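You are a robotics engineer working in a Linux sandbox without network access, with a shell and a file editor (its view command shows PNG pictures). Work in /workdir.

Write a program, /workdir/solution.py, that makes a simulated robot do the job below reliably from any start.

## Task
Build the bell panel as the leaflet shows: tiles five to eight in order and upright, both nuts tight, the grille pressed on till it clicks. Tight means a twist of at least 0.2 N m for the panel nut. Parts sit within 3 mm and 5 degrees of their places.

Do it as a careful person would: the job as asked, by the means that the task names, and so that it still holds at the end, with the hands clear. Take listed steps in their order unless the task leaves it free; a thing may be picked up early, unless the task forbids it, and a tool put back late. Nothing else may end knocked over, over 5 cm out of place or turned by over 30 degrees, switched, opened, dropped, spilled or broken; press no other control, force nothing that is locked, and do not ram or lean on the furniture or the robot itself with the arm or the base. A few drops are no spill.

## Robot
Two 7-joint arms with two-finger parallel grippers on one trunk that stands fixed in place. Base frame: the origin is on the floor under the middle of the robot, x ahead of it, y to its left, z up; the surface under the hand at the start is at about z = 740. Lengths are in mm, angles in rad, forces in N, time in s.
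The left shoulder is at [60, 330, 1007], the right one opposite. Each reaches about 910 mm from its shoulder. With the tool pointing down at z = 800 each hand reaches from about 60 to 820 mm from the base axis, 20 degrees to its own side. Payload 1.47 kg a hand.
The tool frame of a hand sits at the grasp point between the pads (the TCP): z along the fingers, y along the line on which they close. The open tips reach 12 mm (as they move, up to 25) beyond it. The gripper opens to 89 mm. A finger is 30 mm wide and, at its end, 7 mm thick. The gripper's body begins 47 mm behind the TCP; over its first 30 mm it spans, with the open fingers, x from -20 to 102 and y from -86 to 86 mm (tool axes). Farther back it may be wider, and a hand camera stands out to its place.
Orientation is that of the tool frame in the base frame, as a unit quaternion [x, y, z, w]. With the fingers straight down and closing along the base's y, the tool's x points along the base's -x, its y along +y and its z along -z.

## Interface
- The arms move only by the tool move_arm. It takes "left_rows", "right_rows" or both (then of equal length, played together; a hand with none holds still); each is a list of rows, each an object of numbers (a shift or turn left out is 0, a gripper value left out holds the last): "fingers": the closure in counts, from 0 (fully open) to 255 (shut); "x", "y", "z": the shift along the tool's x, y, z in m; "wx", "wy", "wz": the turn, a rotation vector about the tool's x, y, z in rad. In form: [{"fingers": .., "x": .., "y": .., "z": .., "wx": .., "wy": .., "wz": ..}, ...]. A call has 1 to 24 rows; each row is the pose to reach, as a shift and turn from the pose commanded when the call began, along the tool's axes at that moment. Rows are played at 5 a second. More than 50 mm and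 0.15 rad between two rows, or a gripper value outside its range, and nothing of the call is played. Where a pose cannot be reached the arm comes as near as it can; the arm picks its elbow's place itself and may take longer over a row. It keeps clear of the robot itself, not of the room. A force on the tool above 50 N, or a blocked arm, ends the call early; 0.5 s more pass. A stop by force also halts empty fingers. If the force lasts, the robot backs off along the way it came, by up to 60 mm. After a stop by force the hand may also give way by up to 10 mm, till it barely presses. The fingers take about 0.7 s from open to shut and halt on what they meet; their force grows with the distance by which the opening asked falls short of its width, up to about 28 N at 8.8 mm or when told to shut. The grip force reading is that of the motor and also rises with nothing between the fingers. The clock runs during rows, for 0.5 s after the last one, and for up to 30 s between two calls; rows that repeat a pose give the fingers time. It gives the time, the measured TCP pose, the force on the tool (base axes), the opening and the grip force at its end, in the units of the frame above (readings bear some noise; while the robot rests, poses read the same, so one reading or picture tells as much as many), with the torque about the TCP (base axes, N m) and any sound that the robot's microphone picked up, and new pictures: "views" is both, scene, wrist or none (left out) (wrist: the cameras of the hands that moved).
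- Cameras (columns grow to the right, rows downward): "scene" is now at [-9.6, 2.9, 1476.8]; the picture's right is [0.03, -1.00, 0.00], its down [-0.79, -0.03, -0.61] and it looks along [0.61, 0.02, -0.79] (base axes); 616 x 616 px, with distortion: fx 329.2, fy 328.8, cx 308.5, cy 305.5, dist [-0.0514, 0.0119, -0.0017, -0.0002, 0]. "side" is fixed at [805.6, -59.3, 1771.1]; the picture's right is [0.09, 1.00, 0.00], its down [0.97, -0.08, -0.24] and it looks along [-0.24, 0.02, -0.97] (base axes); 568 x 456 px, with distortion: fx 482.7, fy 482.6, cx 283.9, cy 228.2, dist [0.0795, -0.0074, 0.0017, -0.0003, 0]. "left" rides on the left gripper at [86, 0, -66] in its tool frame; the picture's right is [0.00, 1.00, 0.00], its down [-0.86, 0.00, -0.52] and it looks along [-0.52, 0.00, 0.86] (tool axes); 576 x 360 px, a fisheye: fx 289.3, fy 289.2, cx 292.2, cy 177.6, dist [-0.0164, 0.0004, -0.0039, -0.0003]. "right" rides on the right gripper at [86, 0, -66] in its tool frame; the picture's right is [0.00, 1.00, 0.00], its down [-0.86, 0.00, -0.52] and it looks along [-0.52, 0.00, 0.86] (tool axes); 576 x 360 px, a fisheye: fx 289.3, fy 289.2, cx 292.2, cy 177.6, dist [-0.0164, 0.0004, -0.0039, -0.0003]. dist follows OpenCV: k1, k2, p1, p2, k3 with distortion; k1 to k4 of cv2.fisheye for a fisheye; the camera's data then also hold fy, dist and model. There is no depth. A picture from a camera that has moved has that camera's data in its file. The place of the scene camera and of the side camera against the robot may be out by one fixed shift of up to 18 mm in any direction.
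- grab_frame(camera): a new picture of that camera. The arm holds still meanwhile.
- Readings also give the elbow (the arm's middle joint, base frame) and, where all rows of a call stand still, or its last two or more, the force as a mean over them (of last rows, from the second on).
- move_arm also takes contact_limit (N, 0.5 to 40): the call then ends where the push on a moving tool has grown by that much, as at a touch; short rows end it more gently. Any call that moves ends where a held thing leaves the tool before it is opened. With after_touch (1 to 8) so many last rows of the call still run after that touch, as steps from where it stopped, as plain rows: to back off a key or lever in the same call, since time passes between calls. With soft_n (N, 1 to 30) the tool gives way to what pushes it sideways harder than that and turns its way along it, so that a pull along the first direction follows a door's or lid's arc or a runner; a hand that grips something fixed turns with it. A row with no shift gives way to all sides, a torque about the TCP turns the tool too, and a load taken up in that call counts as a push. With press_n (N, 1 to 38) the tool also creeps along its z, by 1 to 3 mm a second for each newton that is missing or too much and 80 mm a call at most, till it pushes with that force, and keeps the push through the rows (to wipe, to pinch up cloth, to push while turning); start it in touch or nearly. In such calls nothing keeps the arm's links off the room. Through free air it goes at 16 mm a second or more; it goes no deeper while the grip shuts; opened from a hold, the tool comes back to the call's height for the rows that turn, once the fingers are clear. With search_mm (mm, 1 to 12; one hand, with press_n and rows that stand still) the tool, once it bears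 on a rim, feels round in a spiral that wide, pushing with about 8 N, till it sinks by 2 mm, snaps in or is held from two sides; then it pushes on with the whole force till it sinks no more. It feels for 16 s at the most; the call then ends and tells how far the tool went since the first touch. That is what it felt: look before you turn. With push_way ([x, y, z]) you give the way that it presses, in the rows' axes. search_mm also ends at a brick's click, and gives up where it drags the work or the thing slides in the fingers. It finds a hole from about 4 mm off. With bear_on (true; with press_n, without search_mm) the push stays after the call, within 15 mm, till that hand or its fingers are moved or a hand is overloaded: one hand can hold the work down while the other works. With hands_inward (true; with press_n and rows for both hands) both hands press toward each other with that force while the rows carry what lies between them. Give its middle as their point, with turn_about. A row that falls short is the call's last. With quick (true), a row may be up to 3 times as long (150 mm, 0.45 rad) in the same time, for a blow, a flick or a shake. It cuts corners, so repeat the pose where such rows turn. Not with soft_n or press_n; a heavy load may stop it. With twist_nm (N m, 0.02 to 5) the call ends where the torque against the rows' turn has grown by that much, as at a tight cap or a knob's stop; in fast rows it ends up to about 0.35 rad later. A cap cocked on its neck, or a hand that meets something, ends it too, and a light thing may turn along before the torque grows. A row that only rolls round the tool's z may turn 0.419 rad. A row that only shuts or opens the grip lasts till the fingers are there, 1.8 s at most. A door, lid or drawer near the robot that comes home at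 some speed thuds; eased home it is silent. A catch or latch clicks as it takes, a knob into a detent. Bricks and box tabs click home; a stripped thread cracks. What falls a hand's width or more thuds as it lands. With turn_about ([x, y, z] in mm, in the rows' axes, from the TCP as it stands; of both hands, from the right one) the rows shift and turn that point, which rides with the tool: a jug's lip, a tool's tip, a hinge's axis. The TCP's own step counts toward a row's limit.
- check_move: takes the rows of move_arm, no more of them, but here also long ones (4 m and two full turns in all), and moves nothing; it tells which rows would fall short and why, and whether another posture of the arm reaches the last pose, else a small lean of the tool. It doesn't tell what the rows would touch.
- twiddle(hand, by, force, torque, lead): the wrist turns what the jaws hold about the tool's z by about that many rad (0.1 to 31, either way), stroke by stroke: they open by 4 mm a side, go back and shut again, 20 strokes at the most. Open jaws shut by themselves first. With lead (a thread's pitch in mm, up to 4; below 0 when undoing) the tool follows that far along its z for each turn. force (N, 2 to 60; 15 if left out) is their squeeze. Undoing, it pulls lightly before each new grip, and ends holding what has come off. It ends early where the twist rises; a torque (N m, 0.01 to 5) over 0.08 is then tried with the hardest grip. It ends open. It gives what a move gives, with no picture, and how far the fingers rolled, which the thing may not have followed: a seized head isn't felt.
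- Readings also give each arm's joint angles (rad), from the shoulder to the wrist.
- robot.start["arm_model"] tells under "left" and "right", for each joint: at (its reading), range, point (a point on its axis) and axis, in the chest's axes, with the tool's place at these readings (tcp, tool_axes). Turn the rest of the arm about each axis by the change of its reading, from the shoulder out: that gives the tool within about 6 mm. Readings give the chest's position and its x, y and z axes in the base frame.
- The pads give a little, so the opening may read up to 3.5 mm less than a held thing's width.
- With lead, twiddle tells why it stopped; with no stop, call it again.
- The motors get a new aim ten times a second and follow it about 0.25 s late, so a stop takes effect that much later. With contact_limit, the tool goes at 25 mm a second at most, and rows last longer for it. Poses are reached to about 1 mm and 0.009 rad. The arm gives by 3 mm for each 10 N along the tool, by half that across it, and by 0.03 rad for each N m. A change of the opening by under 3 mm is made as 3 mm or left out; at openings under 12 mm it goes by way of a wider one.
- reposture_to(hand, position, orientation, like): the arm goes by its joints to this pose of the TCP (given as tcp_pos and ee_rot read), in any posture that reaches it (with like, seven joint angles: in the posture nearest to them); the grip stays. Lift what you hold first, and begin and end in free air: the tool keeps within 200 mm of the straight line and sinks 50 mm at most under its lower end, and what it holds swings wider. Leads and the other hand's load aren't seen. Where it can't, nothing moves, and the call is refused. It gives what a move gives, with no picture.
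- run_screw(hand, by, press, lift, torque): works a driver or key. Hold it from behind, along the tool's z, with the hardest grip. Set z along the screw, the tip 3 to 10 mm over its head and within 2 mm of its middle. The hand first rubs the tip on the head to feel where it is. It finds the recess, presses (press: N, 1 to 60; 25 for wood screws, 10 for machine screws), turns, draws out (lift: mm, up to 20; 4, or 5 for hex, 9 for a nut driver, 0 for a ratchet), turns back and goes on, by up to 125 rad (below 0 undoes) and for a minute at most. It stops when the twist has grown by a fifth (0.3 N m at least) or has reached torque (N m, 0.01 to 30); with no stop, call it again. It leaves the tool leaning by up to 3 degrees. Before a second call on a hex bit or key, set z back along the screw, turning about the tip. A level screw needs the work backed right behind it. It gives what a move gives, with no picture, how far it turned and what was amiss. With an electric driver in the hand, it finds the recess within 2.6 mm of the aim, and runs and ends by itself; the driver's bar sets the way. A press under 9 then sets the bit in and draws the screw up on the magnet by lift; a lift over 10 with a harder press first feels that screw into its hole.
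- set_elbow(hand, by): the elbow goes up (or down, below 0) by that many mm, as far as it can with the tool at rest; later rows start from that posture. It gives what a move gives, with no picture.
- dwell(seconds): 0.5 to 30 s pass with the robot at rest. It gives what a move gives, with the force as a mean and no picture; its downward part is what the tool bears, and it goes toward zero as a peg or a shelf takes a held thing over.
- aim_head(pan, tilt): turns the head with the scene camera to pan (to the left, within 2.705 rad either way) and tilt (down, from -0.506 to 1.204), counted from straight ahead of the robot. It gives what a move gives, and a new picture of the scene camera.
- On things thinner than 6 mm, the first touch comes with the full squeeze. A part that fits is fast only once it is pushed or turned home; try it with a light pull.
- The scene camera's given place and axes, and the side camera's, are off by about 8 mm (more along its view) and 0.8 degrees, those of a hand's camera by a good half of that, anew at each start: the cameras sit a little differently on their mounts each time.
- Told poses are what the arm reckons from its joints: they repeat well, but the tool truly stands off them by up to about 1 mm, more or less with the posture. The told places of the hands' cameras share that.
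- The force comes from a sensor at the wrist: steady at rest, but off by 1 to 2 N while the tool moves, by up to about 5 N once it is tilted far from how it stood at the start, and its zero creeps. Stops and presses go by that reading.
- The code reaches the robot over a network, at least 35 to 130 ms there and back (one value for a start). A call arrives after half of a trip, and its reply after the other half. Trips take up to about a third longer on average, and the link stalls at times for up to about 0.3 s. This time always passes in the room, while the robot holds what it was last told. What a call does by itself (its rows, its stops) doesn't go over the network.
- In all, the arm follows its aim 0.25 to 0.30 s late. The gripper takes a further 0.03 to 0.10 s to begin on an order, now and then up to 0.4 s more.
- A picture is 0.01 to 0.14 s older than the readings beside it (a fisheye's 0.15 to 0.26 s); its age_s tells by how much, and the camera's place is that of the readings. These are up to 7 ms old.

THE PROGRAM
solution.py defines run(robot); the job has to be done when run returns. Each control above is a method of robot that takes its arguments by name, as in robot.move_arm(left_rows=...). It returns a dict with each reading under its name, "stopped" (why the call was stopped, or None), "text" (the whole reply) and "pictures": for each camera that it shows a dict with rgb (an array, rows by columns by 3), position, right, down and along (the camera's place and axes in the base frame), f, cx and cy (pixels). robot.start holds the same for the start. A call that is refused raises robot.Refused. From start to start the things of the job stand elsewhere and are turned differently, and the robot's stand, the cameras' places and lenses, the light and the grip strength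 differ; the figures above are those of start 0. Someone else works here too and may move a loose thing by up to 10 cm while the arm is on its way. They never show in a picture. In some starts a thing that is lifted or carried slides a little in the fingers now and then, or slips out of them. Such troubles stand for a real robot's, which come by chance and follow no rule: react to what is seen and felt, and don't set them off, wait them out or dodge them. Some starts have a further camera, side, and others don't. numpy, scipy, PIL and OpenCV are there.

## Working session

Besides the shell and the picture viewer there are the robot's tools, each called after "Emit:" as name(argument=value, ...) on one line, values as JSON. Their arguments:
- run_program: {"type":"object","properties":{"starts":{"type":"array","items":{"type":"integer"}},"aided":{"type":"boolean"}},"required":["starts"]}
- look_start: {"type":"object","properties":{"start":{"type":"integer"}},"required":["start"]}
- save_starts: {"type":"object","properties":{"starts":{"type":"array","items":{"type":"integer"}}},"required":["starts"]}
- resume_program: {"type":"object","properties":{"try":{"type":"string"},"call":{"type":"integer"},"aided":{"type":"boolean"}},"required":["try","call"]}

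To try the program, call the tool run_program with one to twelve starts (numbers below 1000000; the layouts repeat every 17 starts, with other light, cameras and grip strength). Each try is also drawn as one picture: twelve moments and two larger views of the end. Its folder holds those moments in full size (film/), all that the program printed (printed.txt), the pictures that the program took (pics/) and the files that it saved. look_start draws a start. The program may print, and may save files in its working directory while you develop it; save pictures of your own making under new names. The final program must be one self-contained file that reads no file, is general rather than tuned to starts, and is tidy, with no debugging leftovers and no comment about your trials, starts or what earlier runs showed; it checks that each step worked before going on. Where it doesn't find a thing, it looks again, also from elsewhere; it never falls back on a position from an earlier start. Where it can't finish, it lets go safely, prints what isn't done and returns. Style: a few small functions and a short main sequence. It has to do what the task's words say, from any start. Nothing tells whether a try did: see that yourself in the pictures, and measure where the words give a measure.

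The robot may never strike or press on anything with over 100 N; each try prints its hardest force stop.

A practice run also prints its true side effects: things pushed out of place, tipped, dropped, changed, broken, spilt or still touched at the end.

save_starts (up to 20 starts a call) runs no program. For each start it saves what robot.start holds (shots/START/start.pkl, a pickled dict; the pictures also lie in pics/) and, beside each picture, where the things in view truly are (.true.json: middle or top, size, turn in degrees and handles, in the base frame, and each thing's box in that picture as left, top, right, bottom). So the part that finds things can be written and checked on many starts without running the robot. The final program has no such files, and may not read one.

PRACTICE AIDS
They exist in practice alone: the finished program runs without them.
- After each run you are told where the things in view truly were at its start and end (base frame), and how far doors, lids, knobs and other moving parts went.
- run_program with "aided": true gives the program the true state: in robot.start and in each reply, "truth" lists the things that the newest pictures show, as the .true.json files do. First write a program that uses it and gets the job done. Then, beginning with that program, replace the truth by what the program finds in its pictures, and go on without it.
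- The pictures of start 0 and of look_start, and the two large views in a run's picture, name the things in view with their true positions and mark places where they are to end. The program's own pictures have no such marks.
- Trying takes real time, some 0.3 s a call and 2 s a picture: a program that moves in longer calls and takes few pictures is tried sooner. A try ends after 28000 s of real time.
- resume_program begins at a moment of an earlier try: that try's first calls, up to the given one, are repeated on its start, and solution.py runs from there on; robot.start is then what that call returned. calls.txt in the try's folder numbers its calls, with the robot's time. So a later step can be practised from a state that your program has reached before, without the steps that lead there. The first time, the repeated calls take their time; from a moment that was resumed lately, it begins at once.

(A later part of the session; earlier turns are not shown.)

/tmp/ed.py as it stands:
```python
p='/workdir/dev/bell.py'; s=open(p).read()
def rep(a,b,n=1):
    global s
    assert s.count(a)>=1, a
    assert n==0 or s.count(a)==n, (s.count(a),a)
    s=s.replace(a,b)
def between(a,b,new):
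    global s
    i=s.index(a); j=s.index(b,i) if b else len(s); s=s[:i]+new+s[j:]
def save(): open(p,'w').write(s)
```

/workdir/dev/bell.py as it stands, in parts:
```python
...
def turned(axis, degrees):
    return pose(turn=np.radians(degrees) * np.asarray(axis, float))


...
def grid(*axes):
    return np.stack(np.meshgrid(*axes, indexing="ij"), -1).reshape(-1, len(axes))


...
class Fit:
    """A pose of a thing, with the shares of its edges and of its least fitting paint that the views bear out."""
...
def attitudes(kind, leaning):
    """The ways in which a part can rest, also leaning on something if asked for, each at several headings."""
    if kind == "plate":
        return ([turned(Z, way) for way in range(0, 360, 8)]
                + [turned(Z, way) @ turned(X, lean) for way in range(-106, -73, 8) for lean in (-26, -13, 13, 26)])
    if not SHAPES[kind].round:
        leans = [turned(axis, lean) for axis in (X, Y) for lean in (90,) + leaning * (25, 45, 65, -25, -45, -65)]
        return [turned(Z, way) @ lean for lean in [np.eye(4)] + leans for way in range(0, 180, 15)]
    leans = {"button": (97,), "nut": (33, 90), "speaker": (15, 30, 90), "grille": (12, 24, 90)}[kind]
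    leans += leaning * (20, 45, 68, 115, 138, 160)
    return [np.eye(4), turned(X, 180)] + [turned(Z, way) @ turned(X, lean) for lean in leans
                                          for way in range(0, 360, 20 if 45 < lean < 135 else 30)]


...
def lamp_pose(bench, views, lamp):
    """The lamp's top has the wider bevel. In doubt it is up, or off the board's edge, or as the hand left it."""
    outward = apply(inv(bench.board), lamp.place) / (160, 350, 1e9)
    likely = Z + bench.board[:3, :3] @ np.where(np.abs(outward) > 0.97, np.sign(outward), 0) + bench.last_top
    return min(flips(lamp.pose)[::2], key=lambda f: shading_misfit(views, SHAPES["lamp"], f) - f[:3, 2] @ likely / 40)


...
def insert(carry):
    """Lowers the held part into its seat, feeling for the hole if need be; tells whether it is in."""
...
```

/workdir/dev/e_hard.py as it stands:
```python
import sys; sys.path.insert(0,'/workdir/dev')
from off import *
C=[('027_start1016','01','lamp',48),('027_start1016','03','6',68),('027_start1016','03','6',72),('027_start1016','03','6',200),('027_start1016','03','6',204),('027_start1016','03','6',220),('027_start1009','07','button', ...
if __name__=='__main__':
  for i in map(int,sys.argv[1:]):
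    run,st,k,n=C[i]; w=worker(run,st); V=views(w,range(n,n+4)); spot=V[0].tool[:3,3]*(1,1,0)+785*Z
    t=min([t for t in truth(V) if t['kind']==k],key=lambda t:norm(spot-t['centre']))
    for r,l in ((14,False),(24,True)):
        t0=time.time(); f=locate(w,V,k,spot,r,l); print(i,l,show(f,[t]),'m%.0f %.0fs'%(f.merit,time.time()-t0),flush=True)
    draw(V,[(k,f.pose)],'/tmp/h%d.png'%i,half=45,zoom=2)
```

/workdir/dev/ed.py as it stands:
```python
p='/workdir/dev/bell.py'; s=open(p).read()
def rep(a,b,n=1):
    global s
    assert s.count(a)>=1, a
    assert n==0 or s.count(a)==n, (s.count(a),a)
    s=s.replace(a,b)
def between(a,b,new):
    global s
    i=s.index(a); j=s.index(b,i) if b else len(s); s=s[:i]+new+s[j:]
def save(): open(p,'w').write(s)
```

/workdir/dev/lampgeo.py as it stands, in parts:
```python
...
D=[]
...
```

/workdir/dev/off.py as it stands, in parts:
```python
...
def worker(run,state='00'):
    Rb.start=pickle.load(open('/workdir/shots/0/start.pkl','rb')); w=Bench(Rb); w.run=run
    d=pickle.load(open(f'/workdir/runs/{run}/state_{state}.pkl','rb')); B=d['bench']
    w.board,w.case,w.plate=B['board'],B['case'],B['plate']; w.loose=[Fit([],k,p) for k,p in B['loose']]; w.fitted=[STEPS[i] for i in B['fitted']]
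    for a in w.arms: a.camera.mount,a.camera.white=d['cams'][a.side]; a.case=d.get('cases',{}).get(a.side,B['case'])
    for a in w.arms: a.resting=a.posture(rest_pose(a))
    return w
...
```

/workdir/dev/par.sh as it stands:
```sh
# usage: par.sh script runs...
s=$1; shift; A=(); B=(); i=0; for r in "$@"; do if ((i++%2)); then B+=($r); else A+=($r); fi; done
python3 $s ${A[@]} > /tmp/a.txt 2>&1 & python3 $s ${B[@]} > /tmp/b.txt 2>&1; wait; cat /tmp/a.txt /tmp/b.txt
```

```bash
cd /workdir && export OMP_NUM_THREADS=1 && cp dev/bell.py dev/bell_028.py && python3 - <<'E'
exec(open('/workdir/dev/ed.py').read())
rep("""        leans = [turned(axis, lean) for axis in (X, Y) for lean in (90,) + leaning * (25, 45, 65, -25, -45, -65)]
        return [turned(Z, way) @ lean for lean in [np.eye(4)] + leans for way in range(0, 180, 15)]
""","""        leans = [np.eye(4), turned(X, 90), turned(Y, 90)]
        leans += leaning * [turned(X, lean) @ turned(Z, spin) for lean, spin in grid((25, 45, 65), range(0, 360, 30))]
        return [turned(Z, way) @ lean for lean in leans for way in range(0, 180, 15)]
""")
save()
E
bash dev/par.sh dev/e_hard.py $(seq 0 10)
```

```text
0 False <lamp [505.2  95.7 787.5] T0 y90 e0.42 p0.86 q0.42 | lamp [ 1.2 -0.3 -0.5] T33> m13 1s
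0 True <lamp [505.2  95.7 787.5] T0 y89 e0.43 p0.86 q0.43 | lamp [ 1.2 -0.3 -0.5] T33> m13 20s
2 False <6 [502.9 152.  787.1] T178 y165 e0.40 p0.79 q0.40 | 6 [ 0.9 -0.   2.1] T57> m10 1s
2 True <6 [501.  152.  783.9] T136 y69 e0.55 p0.96 q0.55 | 6 [-1.  -0.  -1.1] T57> m27 23s
4 False <6 [501.  150.6 786.9] T174 y58 e0.46 p0.75 q0.46 | 6 [-2.  -0.4  1.9] T71> m16 1s
4 True <6 [499.7 149.9 781.6] T154 y-117 e0.52 p0.72 q0.52 | 6 [-3.3 -1.1 -3.4] T71> m17 25s
6 False <button [557.5 199.  789. ] T0 y7 e0.36 p0.75 q0.36 | button [-1.5 -2.   5. ] T36> m6 1s
6 True <button [558.7 200.4 783. ] T39 y-70 e0.53 p0.79 q0.53 | button [-0.3 -0.6 -1. ] T36> m23 5s
8 False <nut [ 469.2 -171.8  786.9] T179 y1 e0.76 p0.79 q0.76 | nut [0.2 0.2 0.9] T180> m107 1s
8 True <nut [ 469.2 -171.8  786.9] T179 y1 e0.76 p0.79 q0.76 | nut [0.2 0.2 0.9] T180> m107 4s
10 False <nut [ 484.2 -172.6  787.2] T179 y-4 e0.66 p0.59 q0.65 | nut [1.2 0.4 1.2] T180> m71 1s
10 True <nut [ 484.2 -172.6  787.2] T179 y-4 e0.66 p0.59 q0.65 | nut [1.2 0.4 1.2] T180> m71 4s
1 False <6 [500.2 147.9 774.8] T103 y159 e0.53 p0.87 q0.53 | 6 [ -1.8  -5.1 -10.2] T48> m16 1s
1 True <6 [501.3 152.7 784. ] T124 y-103 e0.63 p0.94 q0.63 | 6 [-0.7 -0.3 -1. ] T48> m35 21s
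3 False <6 [502.6 157.4 777.3] T111 y156 e0.51 p0.80 q0.51 | 6 [-0.4  6.4 -7.7] T69> m15 1s
3 True <6 [502.6 152.1 784.3] T144 y-114 e0.53 p0.87 q0.53 | 6 [-0.4  1.1 -0.7] T69> m23 22s
5 False <6 [500.1 150.8 787.9] T175 y59 e0.46 p0.74 q0.46 | 6 [-2.9 -0.2  2.9] T72> m15 1s
5 True <6 [503.  150.7 784.8] T139 y65 e0.53 p0.82 q0.53 | 6 [-0.  -0.3 -0.2] T72> m22 24s
7 False <nut [589.2 192.2 765.3] T83 y-180 e0.50 p0.71 q0.50 | nut [ 0.2 -2.8  0.3] T70> m23 1s
7 True <nut [588.9 195.2 764.7] T71 y-179 e0.61 p0.64 q0.61 | nut [-0.1  0.2 -0.3] T70> m35 5s
9 False <nut [ 490.3 -267.6  758.9] T179 y-0 e0.79 p0.80 q0.79 | nut [ 0.3 -0.6  0.9] T180> m111 1s
9 True <nut [ 490.2 -267.6  758.9] T179 y-180 e0.79 p0.80 q0.79 | nut [ 0.2 -0.6  0.9] T180> m111 2s
```

```bash
cd /workdir && export OMP_NUM_THREADS=1 && python3 - <<'E'
exec(open('/workdir/dev/ed.py').read())
rep("""        leans += leaning * [turned(X, lean) @ turned(Z, spin) for lean, spin in grid((25, 45, 65), range(0, 360, 30))]
""","""        leans += [turned(X, lean) @ turned(Z, spin)
                  for lean in leaning * (25, 45, 65, -25, -45, -65) for spin in range(0, 180, 30)]
""")
save()
E
bash dev/par.sh dev/e_hard.py $(seq 0 5)
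```

```text
0 False <lamp [505.2  95.7 787.5] T0 y90 e0.42 p0.86 q0.42 | lamp [ 1.2 -0.3 -0.5] T33> m13 1s
0 True <lamp [503.4  95.3 788.6] T35 y84 e0.81 p0.95 q0.81 | lamp [-0.6 -0.7  0.6] T33> m55 21s
2 False <6 [502.9 152.  787.1] T178 y165 e0.40 p0.79 q0.40 | 6 [ 0.9 -0.   2.1] T57> m10 1s
2 True <6 [501.3 152.2 783.5] T62 y65 e0.58 p0.97 q0.58 | 6 [-0.7  0.2 -1.5] T57> m38 26s
4 False <6 [501.  150.6 786.9] T174 y58 e0.46 p0.75 q0.46 | 6 [-2.  -0.4  1.9] T71> m16 1s
4 True <6 [502.  152.5 782.7] T110 y-155 e0.59 p0.80 q0.59 | 6 [-1.   1.5 -2.3] T71> m26 26s
1 False <6 [500.2 147.9 774.8] T103 y159 e0.53 p0.87 q0.53 | 6 [ -1.8  -5.1 -10.2] T48> m16 1s
1 True <6 [501.2 152.9 784.9] T48 y-105 e0.83 p0.99 q0.83 | 6 [-0.8 -0.1 -0.1] T48> m91 22s
3 False <6 [502.6 157.4 777.3] T111 y156 e0.51 p0.80 q0.51 | 6 [-0.4  6.4 -7.7] T69> m15 1s
3 True <6 [502.5 151.6 785. ] T66 y-111 e0.71 p0.87 q0.71 | 6 [-0.5  0.6  0. ] T69> m62 22s
5 False <6 [500.1 150.8 787.9] T175 y59 e0.46 p0.74 q0.46 | 6 [-2.9 -0.2  2.9] T72> m15 1s
5 True <6 [501.6 153.  782.6] T113 y-160 e0.57 p0.81 q0.57 | 6 [-1.4  2.  -2.4] T72> m23 22s
```

```bash
cd /workdir && export OMP_NUM_THREADS=1 && time bash dev/par.sh dev/e_close.py runs/018* runs/019* 2>&1 | cut -c1-200
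```

```text
019_start62 [32, 33, 34, 35] <lamp [ 552.4 -319.1  745.9] T95 y49 e0.76 p0.79 q0.76 | lamp [-0.6  0.9 -0.1] T90>
('5', False) 5 min [0.7  0.87 0.7 ] med q 0.78 max [1.05 0.5  0.   0.  ]
('5', True) 1 min [0.78 0.96 0.78] med q 0.78 max [0.74 0.31 1.47 0.  ]
('6', False) 5 min [0.66 0.61 0.66] med q 0.77 max [1.25 0.5  0.   0.  ]
('7', False) 5 min [0.74 0.86 0.74] med q 0.83 max [1.22 0.5  0.   0.  ]
('8', False) 6 min [0.72 0.9  0.72] med q 0.82 max [1.35 0.5  0.   0.  ]
('8', True) 12 min [0.83 0.93 0.83] med q 0.87 max [0.75 0.67 1.16 0.  ]
('button', False) 22 min [0.58 0.81 0.58] med q 0.73 max [1.24 0.   0.   0.  ]
('button', True) 15 min [0.67 0.62 0.67] med q 0.80 max [1.01 0.4  2.75 0.  ]
('grille', False) 3 min [0.89 0.85 0.89] med q 0.91 max [0.98 0.84 0.23 0.  ]
('grille', True) 2 min [0.84 0.88 0.84] med q 0.84 max [1.12 0.51 0.58 0.02]
('lamp', False) 7 min [0.71 0.91 0.71] med q 0.78 max [1.04 1.28 1.19 0.  ]
('lamp', True) 2 min [0.69 0.79 0.69] med q 0.73 max [1.23 0.46 5.03 0.  ]
('nut', False) 15 min [0.72 0.79 0.72] med q 0.80 max [1.44 0.5  0.   0.  ]
('nut', True) 2 min [0.61 0.72 0.61] med q 0.70 max [1.15 0.2  1.8  0.  ]
('speaker', False) 7 min [0.62 0.69 0.62] med q 0.68 max [1.29 0.   0.   0.  ]
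('5', False) 8 min [0.7  0.79 0.7 ] med q 0.87 max [0.84 1.48 0.13 0.  ]
('5', True) 2 min [0.75 0.86 0.75] med q 0.79 max [0.74 0.29 0.49 0.  ]
('6', False) 6 min [0.75 0.76 0.75] med q 0.78 max [1.09 1.43 0.15 0.  ]
('6', True) 2 min [0.78 0.77 0.78] med q 0.81 max [1.34 0.34 0.69 0.  ]
('7', False) 7 min [0.75 0.84 0.75] med q 0.81 max [1.14 0.5  0.   0.  ]
('7', True) 5 min [0.81 0.84 0.81] med q 0.86 max [0.82 0.85 0.97 0.  ]
('8', False) 6 min [0.72 0.92 0.72] med q 0.86 max [0.87 1.57 0.88 0.  ]
('8', True) 1 min [0.86 0.9  0.86] med q 0.86 max [0.48 0.17 0.81 0.  ]
('button', False) 26 min [0.63 0.85 0.63] med q 0.72 max [1. 0. 0. 0.]
('button', True) 4 min [0.69 0.76 0.69] med q 0.74 max [0.48 0.63 3.11 0.  ]
('grille', False) 4 min [0.83 0.84 0.83] med q 0.89 max [0.57 0.81 0.63 0.  ]
('grille', True) 3 min [0.82 0.89 0.82] med q 0.83 max [0.53 0.43 0.18 0.  ]
('lamp', False) 6 min [0.7  0.74 0.7 ] med q 0.76 max [0.94 0.5  0.   0.  ]
('lamp', True) 1 min [0.81 0.9  0.81] med q 0.81 max [0.65 0.2  1.05 0.  ]
('nut', False) 14 min [0.72 0.78 0.72] med q 0.79 max [0.73 0.5  0.   0.  ]
('nut', True) 2 min [0.59 0.72 0.59] med q 0.62 max [0.33 0.92 2.42 0.  ]
('speaker', False) 6 min [0.66 0.85 0.66] med q 0.72 max [0.73 0.   0.   0.  ]
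real	1m24.195s
user	2m38.605s
sys	0m2.252s
```

```bash
cd /workdir && export OMP_NUM_THREADS=1 && cat > dev/t_lamp.py <<'E'
import sys; sys.path.insert(0,'/workdir/dev')
from lampgeo import *
for i in map(int,sys.argv[1:]):
    if i>=len(D): continue
    name,n,V,f,cov,T=D[i]; w=worker(name,'01'); w.last_top=-Z
    t0=time.time(); g=lamp_pose(w,V,Fit([], 'lamp', f)); print(name,n,T,'OK' if g[:3,2]@f[:3,2]>0 else 'WRONG','%.0fs'%(time.time()-t0),flush=True)
E
ls /tmp/lamps.pkl && time bash dev/par.sh dev/t_lamp.py $(seq 0 45) | awk '{print $3,$4,$5}' | sort | uniq -c
```

```text
/tmp/lamps.pkl
     30 0 OK 2s
      1 180 OK 2s
     13 90 OK 2s
real	0m45.760s
user	1m27.020s
sys	0m2.064s
```

```bash
cd /workdir && cp dev/bell.py solution.py && cp dev/bell.py dev/bell_028.py && python3 -c "import solution" && df -h /workdir | tail -1
```

```text
/dev/vda        252G  4.6G   77G   6% /
```

Emit:
run_program(starts=[2006,2007,2008,2009,2010,2011,2012])

```text
start 2006: the program ran to its end; ended at 1349 s after 520 calls; force stops 0; side effects: none; picture: runs/028_start2006/film.png
truly, at the start (base frame, mm): door speaker middle [629.0, -231.0, 763.0], turned 46.0 degrees; panel lamp middle [634.0, -379.0, 752.0], turned 165.0 degrees; flat five tile middle [383.0, 343.0, 763.0], turned 142.0 degrees; bell button middle [526.0, 277.0, 765.0], turned -151.0 degrees; flat six tile middle [497.0, 212.0, 763.0], turned 34.0 degrees; bell button middle [458.0, 303.0, 765.0], turned -175.0 degrees; flat seven tile middle [672.0, -8.0, 763.0], turned 57.0 degrees; bell button middle [427.0, 382.0, 750.0], turned 178.0 degrees; flat eight tile middle [446.0, 166.0, 763.0], turned 83.0 degrees; bell button middle [646.0, 239.0, 765.0], turned 13.0 degrees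; bell face plate middle [435.0, 0.0, 768.0], turned -90.0 degrees; panel nut middle [428.0, -250.0, 758.0], turned 131.0 degrees; panel nut middle [481.0, -343.0, 758.0], turned -72.0 degrees; speaker grille middle [519.0, -206.0, 758.0], turned 178.0 degrees; brown work board middle [530.0, 0.0, 750.0], turned -90.0 degrees; bell panel case middle [585.0, 0.0, 774.0], turned -90.0 degrees
truly, at the end (base frame, mm): door speaker middle [578.0, 0.0, 775.0], turned 58.0 degrees; panel lamp middle [621.0, 0.0, 775.0], turned 90.0 degrees; flat five tile middle [605.0, 90.0, 775.0], turned -89.0 degrees; bell button middle [563.0, 52.0, 777.0], turned -148.0 degrees; flat six tile middle [605.0, 52.0, 775.0], turned -90.0 degrees; bell button middle [562.0, -52.0, 777.0], turned -176.0 degrees; flat seven tile middle [605.0, -52.0, 775.0], turned -91.0 degrees; bell button middle [563.0, -90.0, 777.0], turned 162.0 degrees; flat eight tile middle [605.0, -90.0, 775.0], turned -89.0 degrees; bell button middle [563.0, 90.0, 777.0], turned 10.0 degrees; bell face plate middle [584.0, -1.0, 784.0], turned -90.0 degrees; panel nut middle [585.0, 122.0, 786.0], turned 119.0 degrees; panel nut middle [584.0, -122.0, 786.0], turned -88.0 degrees; speaker grille middle [578.0, 0.0, 790.0], turned 177.0 degrees; letter box door of flat 8 middle [392.0, -596.0, 1007.0], turned to 0.0 degrees (shut 0.0, open 88.0); letter box lock of flat 8 middle [292.0, -610.0, 990.0], turned to 0.0 degrees (shut 0.0, open 90.0)
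truly, parts that move: letter box door of flat 6 turns from 0 (shut) to 88 (open) degrees: 0 at the start, 0 to 0 on the way, 0 at the end; letter flap of flat 8 turns from 0 (shut) to 80 (open) degrees: -0 at the start, -0 to -0 on the way, -0 at the end; letter box door of flat 8 turns from 0 (shut) to 88 (open) degrees: 0 at the start, 0 to 0 on the way, 0 at the end; letter box lock of flat 8 turns from 0 (shut) to 90 (open) degrees: 0 at the start, 0 to 0 on the way, 0 at the end; letter box lock of flat 7 turns from 0 (shut) to 90 (open) degrees: 0 at the start, 0 to 0 on the way, 0 at the end; letter box door of flat 7 turns from 0 (shut) to 88 (open) degrees: 0 at the start, 0 to 0 on the way, 0 at the end; letter flap of flat 7 turns from 0 (shut) to 80 (open) degrees: -0 at the start, -0 to -0 on the way, -0 at the end
The bell panel is built.

start 2007: the program ran to its end; ended at 1309 s after 503 calls; force stops 0; side effects: none; picture: runs/028_start2007/film.png
truly, at the start (base frame, mm): door speaker middle [322.0, -281.0, 763.0], turned -76.0 degrees; panel lamp middle [588.0, -213.0, 763.0], turned -122.0 degrees; flat five tile middle [340.0, 365.0, 763.0], turned 72.0 degrees; bell button middle [508.0, 391.0, 765.0], turned 68.0 degrees; flat six tile middle [538.0, 290.0, 763.0], turned 23.0 degrees; bell button middle [379.0, 431.0, 750.0], turned -175.0 degrees; flat seven tile middle [621.0, 111.0, 763.0], turned 26.0 degrees; bell button middle [533.0, 245.0, 765.0], turned -166.0 degrees; flat eight tile middle [364.0, 299.0, 763.0], turned -6.0 degrees; bell button middle [434.0, 306.0, 765.0], turned 61.0 degrees; bell face plate middle [385.0, 50.0, 768.0], turned -90.0 degrees; panel nut middle [615.0, -292.0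, 758.0], turned -140.0 degrees; panel nut middle [309.0, -116.0, 749.0], turned 15.0 degrees; speaker grille middle [456.0, -247.0, 758.0], turned -16.0 degrees; bell panel case middle [535.0, 50.0, 774.0], turned -90.0 degrees; brown work board middle [480.0, 50.0, 750.0], turned -90.0 degrees
truly, at the end (base frame, mm): door speaker middle [528.0, 49.0, 775.0], turned -74.0 degrees; panel lamp middle [571.0, 51.0, 775.0], turned -90.0 degrees; flat five tile middle [555.0, 140.0, 775.0], turned -90.0 degrees; bell button middle [512.0, -2.0, 777.0], turned 69.0 degrees; flat six tile middle [554.0, 103.0, 775.0], turned -90.0 degrees; bell button middle [513.0, -40.0, 777.0], turned -99.0 degrees; flat seven tile middle [555.0, -2.0, 775.0], turned -90.0 degrees; bell button middle [512.0, 140.0, 777.0], turned -169.0 degrees; flat eight tile middle [555.0, -40.0, 775.0], turned -90.0 degrees; bell button middle [512.0, 102.0, 777.0], turned 58.0 degrees; bell face plate middle [535.0, 51.0, 784.0], turned -90.0 degrees; panel nut middle [535.0, -72.0, 786.0], turned -148.0 degrees; panel nut middle [534.0, 172.0, 786.0], turned 0.0 degrees; speaker grille middle [529.0, 51.0, 790.0], turned -14.0 degrees; letter box door of flat 8 middle [342.0, -546.0, 1007.0], turned to 0.0 degrees (shut 0.0, open 88.0); letter flap of flat 8 middle [342.0, -546.0, 1040.0], turned to -0.0 degrees (shut 0.0, open 80.0)
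truly, parts that move: letter box door of flat 8 turns from 0 (shut) to 88 (open) degrees: 0 at the start, 0 to 0 on the way, 0 at the end; letter flap of flat 8 turns from 0 (shut) to 80 (open) degrees: -0 at the start, -0 to -0 on the way, -0 at the end; letter box door of flat 7 turns from 0 (shut) to 88 (open) degrees: 0 at the start, 0 to 0 on the way, 0 at the end
The bell panel is built.

start 2008: the program ran to its end; ended at 1578 s after 607 calls; force stops 0; side effects: none; picture: runs/028_start2008/film.png
truly, at the start (base frame, mm): door speaker middle [652.0, -132.0, 758.0], turned 79.0 degrees; panel lamp middle [576.0, -195.0, 763.0], turned -56.0 degrees; flat five tile middle [319.0, 526.0, 753.0], turned -124.0 degrees; bell button middle [490.0, 419.0, 765.0], turned 33.0 degrees; flat six tile middle [672.0, 491.0, 753.0], turned -20.0 degrees; bell button middle [606.0, 381.0, 765.0], turned -9.0 degrees; flat seven tile middle [582.0, 336.0, 763.0], turned 134.0 degrees; bell button middle [516.0, 462.0, 765.0], turned 51.0 degrees; flat eight tile middle [614.0, 242.0, 763.0], turned -85.0 degrees; bell button middle [343.0, 352.0, 765.0], turned 119.0 degrees; bell face plate middle [385.0, 150.0, 768.0], turned -90.0 degrees; panel nut middle [466.0, -135.0, 758.0], turned -80.0 degrees; panel nut middle [438.0, -197.0, 758.0], turned 95.0 degrees; speaker grille middle [324.0, -168.0, 758.0], turned -103.0 degrees; bell panel case middle [535.0, 150.0, 774.0], turned -90.0 degrees; brown work board middle [480.0, 150.0, 750.0], turned -90.0 degrees
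truly, at the end (base frame, mm): door speaker middle [529.0, 150.0, 775.0], turned 78.0 degrees; panel lamp middle [571.0, 151.0, 775.0], turned -90.0 degrees; flat five tile middle [554.0, 240.0, 775.0], turned -90.0 degrees; bell button middle [512.0, 202.0, 777.0], turned 32.0 degrees; flat six tile middle [555.0, 202.0, 775.0], turned -90.0 degrees; bell button middle [511.0, 240.0, 777.0], turned -11.0 degrees; flat seven tile middle [555.0, 98.0, 775.0], turned -90.0 degrees; bell button middle [513.0, 60.0, 777.0], turned 53.0 degrees; flat eight tile middle [555.0, 60.0, 775.0], turned -89.0 degrees; bell button middle [513.0, 98.0, 777.0], turned 121.0 degrees; bell face plate middle [534.0, 151.0, 784.0], turned -90.0 degrees; panel nut middle [534.0, 272.0, 786.0], turned -104.0 degrees; panel nut middle [535.0, 28.0, 786.0], turned 77.0 degrees; speaker grille middle [528.0, 151.0, 790.0], turned -104.0 degrees; letter box door of flat 8 middle [342.0, -446.0, 1007.0], turned to 0.0 degrees (shut 0.0, open 88.0); letter flap of flat 8 middle [342.0, -446.0, 1040.0], turned to -0.0 degrees (shut 0.0, open 80.0)
truly, parts that move: letter box door of flat 8 turns from 0 (shut) to 88 (open) degrees: 0 at the start, 0 to 0 on the way, 0 at the end; letter flap of flat 8 turns from 0 (shut) to 80 (open) degrees: -0 at the start, -0 to -0 on the way, -0 at the end; letter box door of flat 7 turns from 0 (shut) to 88 (open) degrees: 0 at the start, 0 to 0 on the way, 0 at the end; letter box lock of flat 7 turns from 0 (shut) to 90 (open) degrees: 0 at the start, 0 to 0 on the way, 0 at the end; letter box lock of flat 8 turns from 0 (shut) to 90 (open) degrees: 0 at the start, 0 to 0 on the way, 0 at the end
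The bell panel is built.

start 2009: the program ran to its end; ended at 1385 s after 515 calls; force stops 0; side effects: none; picture: runs/028_start2009/film.png
truly, at the start (base frame, mm): door speaker middle [630.0, -272.0, 763.0], turned -14.0 degrees; panel lamp middle [561.0, -365.0, 763.0], turned -95.0 degrees; flat five tile middle [295.0, 133.0, 750.0], turned -20.0 degrees; bell button middle [476.0, 231.0, 765.0], turned -84.0 degrees; flat six tile middle [662.0, 49.0, 753.0], turned 130.0 degrees; bell button middle [620.0, 289.0, 765.0], turned 97.0 degrees; flat seven tile middle [628.0, 148.0, 763.0], turned 73.0 degrees; bell button middle [544.0, 207.0, 765.0], turned 165.0 degrees; flat eight tile middle [364.0, 187.0, 763.0], turned 59.0 degrees; bell button middle [571.0, 280.0, 765.0], turned 104.0 degrees; bell face plate middle [385.0, -50.0, 768.0], turned -90.0 degrees; panel nut middle [455.0, -306.0, 758.0], turned 144.0 degrees; panel nut middle [512.0, -277.0, 758.0], turned 47.0 degrees; speaker grille middle [315.0, -236.0, 756.0], turned -111.0 degrees; bell panel case middle [535.0, -50.0, 774.0], turned -90.0 degrees; brown work board middle [480.0, -50.0, 750.0], turned -90.0 degrees
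truly, at the end (base frame, mm): door speaker middle [528.0, -49.0, 775.0], turned -11.0 degrees; panel lamp middle [570.0, -49.0, 775.0], turned -90.0 degrees; flat five tile middle [555.0, 40.0, 775.0], turned -90.0 degrees; bell button middle [512.0, 2.0, 777.0], turned -91.0 degrees; flat six tile middle [555.0, 2.0, 775.0], turned -89.0 degrees; bell button middle [512.0, -140.0, 777.0], turned 97.0 degrees; flat seven tile middle [555.0, -102.0, 775.0], turned -90.0 degrees; bell button middle [512.0, 40.0, 777.0], turned 161.0 degrees; flat eight tile middle [554.0, -140.0, 775.0], turned -90.0 degrees; bell button middle [512.0, -102.0, 777.0], turned 105.0 degrees; bell face plate middle [533.0, -49.0, 784.0], turned -90.0 degrees; panel nut middle [534.0, -172.0, 786.0], turned 137.0 degrees; panel nut middle [534.0, 72.0, 786.0], turned 32.0 degrees; speaker grille middle [527.0, -49.0, 790.0], turned -107.0 degrees; letter box door of flat 8 middle [342.0, -646.0, 1007.0], turned to 0.0 degrees (shut 0.0, open 88.0); letter box lock of flat 8 middle [242.0, -660.0, 990.0], turned to 0.0 degrees (shut 0.0, open 90.0)
truly, parts that move: letter box door of flat 7 turns from 0 (shut) to 88 (open) degrees: 0 at the start, 0 to 0 on the way, 0 at the end; letter box door of flat 8 turns from 0 (shut) to 88 (open) degrees: 0 at the start, 0 to 0 on the way, 0 at the end; letter box lock of flat 7 turns from 0 (shut) to 90 (open) degrees: 0 at the start, 0 to 0 on the way, 0 at the end; letter box lock of flat 8 turns from 0 (shut) to 90 (open) degrees: 0 at the start, 0 to 0 on the way, 0 at the end
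The bell panel is built.

start 2010: the program ran to its end; ended at 1639 s after 626 calls; force stops 0; side effects: none; picture: runs/028_start2010/film.png
truly, at the start (base frame, mm): door speaker middle [549.0, -276.0, 763.0], turned -143.0 degrees; panel lamp middle [461.0, -416.0, 746.0], turned -179.0 degrees; flat five tile middle [473.0, 122.0, 763.0], turned 140.0 degrees; bell button middle [391.0, 310.0, 753.0], turned 10.0 degrees; flat six tile middle [286.0, 154.0, 763.0], turned -8.0 degrees; bell button middle [511.0, 222.0, 765.0], turned 59.0 degrees; flat seven tile middle [245.0, 176.0, 750.0], turned -75.0 degrees; bell button middle [285.0, 287.0, 765.0], turned 0.0 degrees; flat eight tile middle [494.0, 324.0, 750.0], turned -164.0 degrees; bell button middle [572.0, 38.0, 765.0], turned 112.0 degrees; bell face plate middle [335.0, -50.0, 768.0], turned -90.0 degrees; panel nut middle [604.0, -119.0, 753.0], turned 91.0 degrees; panel nut middle [490.0, -226.0, 758.0], turned -122.0 degrees; speaker grille middle [323.0, -311.0, 758.0], turned 0.0 degrees; bell panel case middle [485.0, -50.0, 774.0], turned -90.0 degrees; brown work board middle [430.0, -50.0, 750.0], turned -90.0 degrees
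truly, at the end (base frame, mm): door speaker middle [479.0, -50.0, 775.0], turned -145.0 degrees; panel lamp middle [521.0, -50.0, 775.0], turned 90.0 degrees; flat five tile middle [505.0, 39.0, 775.0], turned -90.0 degrees; bell button middle [463.0, -102.0, 777.0], turned 10.0 degrees; flat six tile middle [505.0, 1.0, 775.0], turned -90.0 degrees; bell button middle [463.0, 2.0, 777.0], turned 59.0 degrees; flat seven tile middle [505.0, -102.0, 775.0], turned -90.0 degrees; bell button middle [463.0, -140.0, 777.0], turned -3.0 degrees; flat eight tile middle [505.0, -140.0, 775.0], turned -90.0 degrees; bell button middle [463.0, 40.0, 777.0], turned 116.0 degrees; bell face plate middle [485.0, -51.0, 784.0], turned -90.0 degrees; panel nut middle [485.0, 72.0, 786.0], turned -120.0 degrees; panel nut middle [485.0, -172.0, 786.0], turned -130.0 degrees; speaker grille middle [479.0, -51.0, 790.0], turned -2.0 degrees; letter box door of flat 8 middle [292.0, -646.0, 1007.0], turned to 0.0 degrees (shut 0.0, open 88.0); letter box door of flat 6 middle [292.0, -646.0, 1132.0], turned to 0.0 degrees (shut 0.0, open 88.0)
truly, parts that move: letter box door of flat 7 turns from 0 (shut) to 88 (open) degrees: 0 at the start, 0 to 0 on the way, 0 at the end; letter flap of flat 7 turns from 0 (shut) to 80 (open) degrees: -0 at the start, -0 to -0 on the way, -0 at the end; letter box door of flat 8 turns from 0 (shut) to 88 (open) degrees: 0 at the start, 0 to 0 on the way, 0 at the end; letter flap of flat 8 turns from 0 (shut) to 80 (open) degrees: -0 at the start, -0 to -0 on the way, -0 at the end; letter box lock of flat 7 turns from 0 (shut) to 90 (open) degrees: 0 at the start, 0 to 0 on the way, 0 at the end; letter box door of flat 5 turns from 0 (shut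) to 88 (open) degrees: 0 at the start, 0 to 0 on the way, 0 at the end; letter box door of flat 6 turns from 0 (shut) to 88 (open) degrees: 0 at the start, 0 to 0 on the way, 0 at the end
The bell panel is built.

start 2011: the program ran to its end; ended at 1441 s after 584 calls; force stops 0; side effects: none; picture: runs/028_start2011/film.png
truly, at the start (base frame, mm): door speaker middle [749.0, -246.0, 759.0], turned 19.0 degrees; panel lamp middle [635.0, -318.0, 752.0], turned -175.0 degrees; flat five tile middle [486.0, 249.0, 763.0], turned -40.0 degrees; bell button middle [576.0, 396.0, 765.0], turned 22.0 degrees; flat six tile middle [390.0, 294.0, 750.0], turned 66.0 degrees; bell button middle [644.0, 399.0, 765.0], turned -180.0 degrees; flat seven tile middle [512.0, 381.0, 763.0], turned 82.0 degrees; bell button middle [556.0, 246.0, 765.0], turned 64.0 degrees; flat eight tile middle [731.0, -64.0, 763.0], turned -75.0 degrees; bell button middle [693.0, 336.0, 765.0], turned -96.0 degrees; bell face plate middle [485.0, 50.0, 768.0], turned -90.0 degrees; panel nut middle [733.0, -122.0, 758.0], turned 166.0 degrees; panel nut middle [410.0, -287.0, 749.0], turned -110.0 degrees; speaker grille middle [490.0, -217.0, 758.0], turned -61.0 degrees; brown work board middle [580.0, 50.0, 750.0], turned -90.0 degrees; bell panel case middle [635.0, 50.0, 774.0], turned -90.0 degrees
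truly, at the end (base frame, mm): door speaker middle [629.0, 51.0, 775.0], turned -24.0 degrees; panel lamp middle [671.0, 50.0, 775.0], turned -91.0 degrees; flat five tile middle [655.0, 140.0, 775.0], turned -91.0 degrees; bell button middle [613.0, -2.0, 777.0], turned 18.0 degrees; flat six tile middle [655.0, 102.0, 775.0], turned -91.0 degrees; bell button middle [613.0, -40.0, 777.0], turned 178.0 degrees; flat seven tile middle [655.0, -2.0, 775.0], turned -90.0 degrees; bell button middle [613.0, 140.0, 777.0], turned 67.0 degrees; flat eight tile middle [655.0, -39.0, 775.0], turned -90.0 degrees; bell button middle [613.0, 102.0, 777.0], turned -90.0 degrees; bell face plate middle [634.0, 50.0, 784.0], turned -90.0 degrees; panel nut middle [635.0, 172.0, 786.0], turned 152.0 degrees; panel nut middle [635.0, -72.0, 786.0], turned -134.0 degrees; speaker grille middle [628.0, 50.0, 790.0], turned -59.0 degrees; letter box lock of flat 8 middle [342.0, -560.0, 990.0], turned to 0.0 degrees (shut 0.0, open 90.0); letter box door of flat 8 middle [442.0, -546.0, 1007.0], turned to 0.0 degrees (shut 0.0, open 88.0)
truly, parts that move: letter box door of flat 8 turns from 0 (shut) to 88 (open) degrees: 0 at the start, 0 to 0 on the way, 0 at the end; letter flap of flat 8 turns from 0 (shut) to 80 (open) degrees: -0 at the start, -0 to -0 on the way, -0 at the end; letter box lock of flat 7 turns from 0 (shut) to 90 (open) degrees: 0 at the start, 0 to 0 on the way, 0 at the end; letter box door of flat 7 turns from 0 (shut) to 88 (open) degrees: 0 at the start, 0 to 0 on the way, 0 at the end; letter flap of flat 7 turns from 0 (shut) to 80 (open) degrees: -0 at the start, -0 to -0 on the way, -0 at the end; letter box lock of flat 8 turns from 0 (shut) to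 90 (open) degrees: 0 at the start, 0 to 0 on the way, 0 at the end
The bell panel is built.

start 2012: the program ran to its end; ended at 1496 s after 561 calls; force stops 0; side effects: none; picture: runs/028_start2012/film.png
truly, at the start (base frame, mm): door speaker middle [417.0, -211.0, 758.0], turned 158.0 degrees; panel lamp middle [597.0, -168.0, 763.0], turned -54.0 degrees; flat five tile middle [601.0, 524.0, 753.0], turned 159.0 degrees; bell button middle [553.0, 479.0, 765.0], turned -18.0 degrees; flat six tile middle [520.0, 321.0, 763.0], turned 39.0 degrees; bell button middle [328.0, 499.0, 749.0], turned -90.0 degrees; flat seven tile middle [670.0, 225.0, 763.0], turned 93.0 degrees; bell button middle [688.0, 463.0, 765.0], turned 35.0 degrees; flat eight tile middle [414.0, 428.0, 763.0], turned -68.0 degrees; bell button middle [569.0, 334.0, 765.0], turned 58.0 degrees; bell face plate middle [435.0, 150.0, 768.0], turned -90.0 degrees; panel nut middle [485.0, -152.0, 758.0], turned -173.0 degrees; panel nut middle [670.0, -3.0, 758.0], turned -135.0 degrees; speaker grille middle [506.0, -87.0, 758.0], turned 19.0 degrees; brown work board middle [530.0, 150.0, 750.0], turned -90.0 degrees; bell panel case middle [585.0, 150.0, 774.0], turned -90.0 degrees
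truly, at the end (base frame, mm): door speaker middle [579.0, 150.0, 775.0], turned 149.0 degrees; panel lamp middle [621.0, 150.0, 775.0], turned -89.0 degrees; flat five tile middle [604.0, 240.0, 775.0], turned -89.0 degrees; bell button middle [563.0, 202.0, 777.0], turned -16.0 degrees; flat six tile middle [605.0, 203.0, 775.0], turned -90.0 degrees; bell button middle [563.0, 60.0, 777.0], turned -128.0 degrees; flat seven tile middle [605.0, 98.0, 775.0], turned -91.0 degrees; bell button middle [563.0, 98.0, 777.0], turned 35.0 degrees; flat eight tile middle [605.0, 60.0, 775.0], turned -90.0 degrees; bell button middle [563.0, 240.0, 777.0], turned 57.0 degrees; bell face plate middle [584.0, 150.0, 784.0], turned -90.0 degrees; panel nut middle [585.0, 28.0, 786.0], turned 170.0 degrees; panel nut middle [585.0, 272.0, 786.0], turned -164.0 degrees; speaker grille middle [578.0, 150.0, 790.0], turned 22.0 degrees; letter box door of flat 8 middle [392.0, -446.0, 1007.0], turned to 0.0 degrees (shut 0.0, open 88.0); letter box lock of flat 8 middle [292.0, -460.0, 990.0], turned to 0.0 degrees (shut 0.0, open 90.0)
truly, parts that move: letter box door of flat 8 turns from 0 (shut) to 88 (open) degrees: 0 at the start, 0 to 0 on the way, 0 at the end; letter flap of flat 8 turns from 0 (shut) to 80 (open) degrees: -0 at the start, -0 to -0 on the way, -0 at the end; letter box lock of flat 8 turns from 0 (shut) to 90 (open) degrees: 0 at the start, 0 to 0 on the way, 0 at the end; letter box lock of flat 7 turns from 0 (shut) to 90 (open) degrees: 0 at the start, 0 to 0 on the way, 0 at the end
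The bell panel is built.
```

View /workdir/runs/028_start2010/film.png

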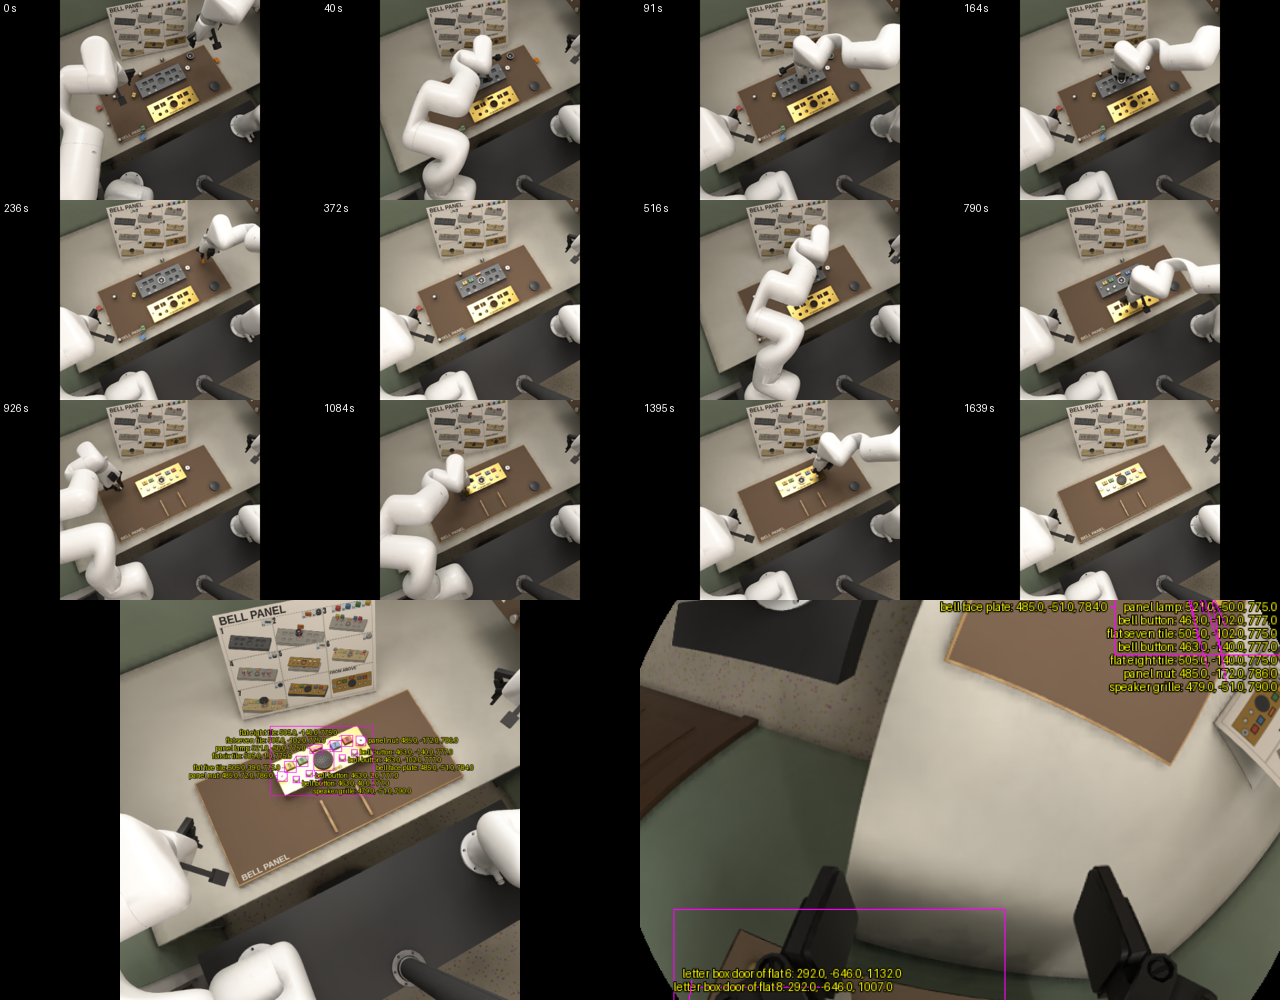

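```bash
cd /workdir && ls runs/028_start2010 && ls runs/028_start2010/pics | tail -5 && tail -40 runs/028_start2010/calls.txt | cut -c1-260
```

```text
calls.txt
film
film.png
pics
printed.txt
solution.py
665_right.png
673_right.json
673_right.png
685_right.json
685_right.png
586 1491.2 s twiddle
587 1492.2 s move_arm
588 1519.0 s twiddle
589 1520.0 s move_arm
590 1534.0 s twiddle
591 1535.1 s move_arm
592 1578.9 s twiddle
593 1579.9 s move_arm
594 1581.7 s move_arm
595 1582.5 s move_arm
596 1584.0 s move_arm
597 1587.3 s reposture_to
598 1588.1 s move_arm
599 1590.7 s reposture_to
600 1591.5 s move_arm
601 1594.1 s reposture_to
602 1594.9 s move_arm
603 1597.4 s reposture_to
604 1598.2 s move_arm
605 1601.0 s move_arm
606 1605.0 s reposture_to
607 1608.4 s move_arm
608 1610.2 s move_arm
609 1611.8 s move_arm
610 1613.2 s move_arm
611 1615.8 s reposture_to
612 1617.4 s move_arm
613 1618.8 s move_arm
614 1620.4 s move_arm
615 1622.0 s move_arm
616 1623.0 s move_arm
617 1624.8 s move_arm
618 1626.2 s move_arm
619 1628.5 s move_arm
620 1630.7 s move_arm
621 1632.2 s move_arm
622 1633.2 s move_arm
623 1635.0 s move_arm
624 1635.8 s move_arm
625 1639.4 s reposture_to
```

```bash
cd /workdir && grep -h NUTCHECK runs/*/log.txt | head -20; grep -h "twid" runs/027_start1011/log.txt | cut -c1-330 | head -40
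```

```text
NUTCHECK [1.0] [2.0] 0.17 0.02 0.18 0.01 -0.04 0.10 0.00 -0.04 -0.05 -0.18
NUTCHECK [-149.0] [-148.0] -0.10 -0.01 0.01 -0.19 -0.20 -0.19 -0.21 -0.01 -0.17 -0.17
NUTCHECK [29.0] [30.0] -0.03 0.16 -0.16 -0.08 0.01 -0.02 -0.08 0.05 -0.10 -0.14
NUTCHECK [134.0] [134.0] 0.18 0.00 -0.04 -0.09 -0.04 -0.09 -0.02 -0.07 -0.10 -0.05
NUTCHECK [-157.0] [-156.0] -0.13 0.08 -0.03 0.11 0.06 -0.13 0.06 -0.10 0.07 0.04
NUTCHECK [161.0] [164.0] -0.16 -0.02 -0.17 -0.26 -0.31 0.00 -0.32 -0.31 -0.16 -0.13
NUTCHECK [107.0] [109.0] -0.18 0.00 -0.28 0.01 -0.12 0.01 -0.07 -0.15 -0.32 -0.32
NUTCHECK [-13.0] [-12.0] -0.08 0.11 -0.01 -0.10 0.03 -0.15 -0.16 0.06 -0.08 0.02
NUTCHECK [76.0] [78.0] -0.19 -0.22 0.03 -0.19 -0.12 -0.04 -0.17 -0.23 -0.26 -0.17
NUTCHECK [-178.0] [-177.0] -0.02 -0.20 0.05 -0.22 -0.09 0.00 -0.20 -0.20 -0.06 -0.07
NUTCHECK [165.0] [167.0] 0.02 -0.01 -0.07 -0.14 -0.14 -0.22 -0.07 -0.15 -0.10 -0.12
NUTCHECK [90.0] [91.0] 0.05 -0.01 -0.11 -0.17 -0.11 -0.17 -0.13 -0.06 -0.14 -0.05
NUTCHECK [-88.0] [-87.0] -0.01 -0.08 -0.01 -0.03 -0.15 -0.13 -0.24 -0.24 -0.07 -0.17
NUTCHECK [121.0] [122.0] 0.12 0.02 0.03 -0.02 -0.10 -0.10 0.04 -0.13 0.06 -0.09
NUTCHECK [179.0] [-180.0] -0.03 -0.12 0.05 0.04 -0.15 -0.15 -0.13 0.05 -0.09 -0.13
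NUTCHECK [123.0] [125.0] 0.09 -0.07 0.10 0.02 -0.15 -0.24 -0.14 -0.27 -0.07 -0.10
NUTCHECK [-164.0] [-163.0] 0.10 -0.15 0.15 -0.05 0.00 0.00 -0.12 -0.13 -0.07 -0.01
NUTCHECK [-179.0] [-178.0] -0.14 -0.08 -0.09 -0.17 -0.16 -0.12 -0.22 -0.02 -0.21 -0.05
NUTCHECK [-105.0] [-104.0] 0.10 0.06 -0.13 0.00 -0.10 -0.10 -0.20 -0.22 -0.10 -0.12
NUTCHECK [-131.0] [-130.0] -0.04 0.05 -0.01 -0.16 -0.07 0.03 -0.10 -0.11 0.03 -0.12
    .658 t1308 twid l [634.6 171.8 813.1] o38.7 F[-0.4  0.1  0. ] j7 -0.3 j3 -0.0 {'by': 5.2, 'torque': 0.3}  ODD {'fingers rolled': 5.201, 'strokes': 4}
    .660 t1327 twid l [635.3 172.3 813.3] o38.7 F[-0.6  0.2  0.2] j7 -2.1 j3 0.4 {'by': 5.2, 'torque': 0.3}  ODD {'fingers rolled': 5.201, 'strokes': 3}
    .662 t1354 twid l [634.4 172.3 814.1] o38.7 F[-0.4  0.   0.1] j7 -1.1 j3 0.2 {'by': 5.2, 'torque': 0.3}  ODD {'fingers rolled': 5.201, 'strokes': 3}
    .664 t1382 twid l [634.8 171.7 812.5] o38.7 F[-0.4  0.1  0. ] j7 -0.1 j3 0.1 {'by': 5.2, 'torque': 0.3}  ODD {'fingers rolled': 5.201, 'strokes': 4}
    .666 t1401 twid l [634.7 171.8 813.1] o38.7 F[-0.6  0.2  0. ] j7 -2.0 j3 0.5 {'by': 5.2, 'torque': 0.3}  ODD {'fingers rolled': 5.201, 'strokes': 3}
    .668 t1429 twid l [635.  172.1 813. ] o38.7 F[-0.2  0.2  0. ] j7 -1.0 j3 0.3 {'by': 5.2, 'torque': 0.3}  ODD {'fingers rolled': 5.201, 'strokes': 3}
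    .670 t1448 twid l [634.8 171.7 812.3] o38.7 F[-0.4  0.3 -0.1] j7 -2.9 j3 0.7 {'by': 5.2, 'torque': 0.3}  ODD {'fingers rolled': 5.201, 'strokes': 3}
    .672 t1472 twid l [634.2 171.4 813. ] o39.7 F[-0.3  0.2  0. ] j7 -1.7 j3 0.4 {'by': 5.2, 'torque': 0.3} STOP the twist at the wrist rose to the torque asked for ODD {'fingers rolled': 1.484, 'strokes': 3}
    .674 t1506 twid l [634.6 171.7 814.1] o38.4 F[-0.5  0.2 -0.1] j7 -1.3 j3 0.3 {'by': 5.2, 'torque': 0.3} STOP the twist at the wrist rose to the torque asked for ODD {'fingers rolled': 2.496, 'strokes': 5}
    .702 t1577 twid r [630.3 -72.8 813.4] o38.7 F[-0.5 -0.3  0.4] j7 1.2 j3 0.1 {'by': 5.2, 'torque': 0.3}  ODD {'fingers rolled': 5.201, 'strokes': 3}
    .704 t1605 twid r [629.8 -73.  813.3] o38.7 F[-0.2 -0.1  0.4] j7 0.2 j3 0.2 {'by': 5.2, 'torque': 0.3}  ODD {'fingers rolled': 5.201, 'strokes': 4}
    .706 t1624 twid r [629.6 -72.7 813.3] o38.7 F[-0.3 -0.1  0.7] j7 2.1 j3 -0.2 {'by': 5.2, 'torque': 0.3}  ODD {'fingers rolled': 5.201, 'strokes': 3}
    .708 t1652 twid r [629.6 -72.7 812.7] o38.7 F[-0.5 -0.1  0.5] j7 1.1 j3 -0.0 {'by': 5.2, 'torque': 0.3}  ODD {'fingers rolled': 5.201, 'strokes': 3}
    .710 t1680 twid r [629.5 -72.8 812.3] o38.7 F[-0.4 -0.4  0.3] j7 0.1 j3 0.2 {'by': 5.2, 'torque': 0.3}  ODD {'fingers rolled': 5.201, 'strokes': 4}
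    .712 t1699 twid r [629.6 -72.5 813.2] o38.7 F[-0.6 -0.2  0.3] j7 2.0 j3 -0.2 {'by': 5.2, 'torque': 0.3}  ODD {'fingers rolled': 5.201, 'strokes': 3}
    .714 t1727 twid r [629.6 -72.5 812.6] o38.7 F[-0.5 -0.2  0.2] j7 1.0 j3 -0.0 {'by': 5.2, 'torque': 0.3}  ODD {'fingers rolled': 5.201, 'strokes': 3}
    .716 t1743 twid r [630.1 -72.8 813.2] o39.2 F[-0.4 -0.1  0.4] j7 2.6 j3 -0.4 {'by': 5.2, 'torque': 0.3} STOP the twist at the wrist rose to the torque asked for ODD {'fingers rolled': 1.414, 'strokes': 3}
    .718 t1764 twid r [630.2 -72.4 814.6] o38.4 F[-0.7 -0.2  0.4] j7 -0.2 j3 0.2 {'by': 5.2, 'torque': 0.3} STOP the twist at the wrist rose to the torque asked for ODD {'fingers rolled': 0.017, 'strokes': 2}
```

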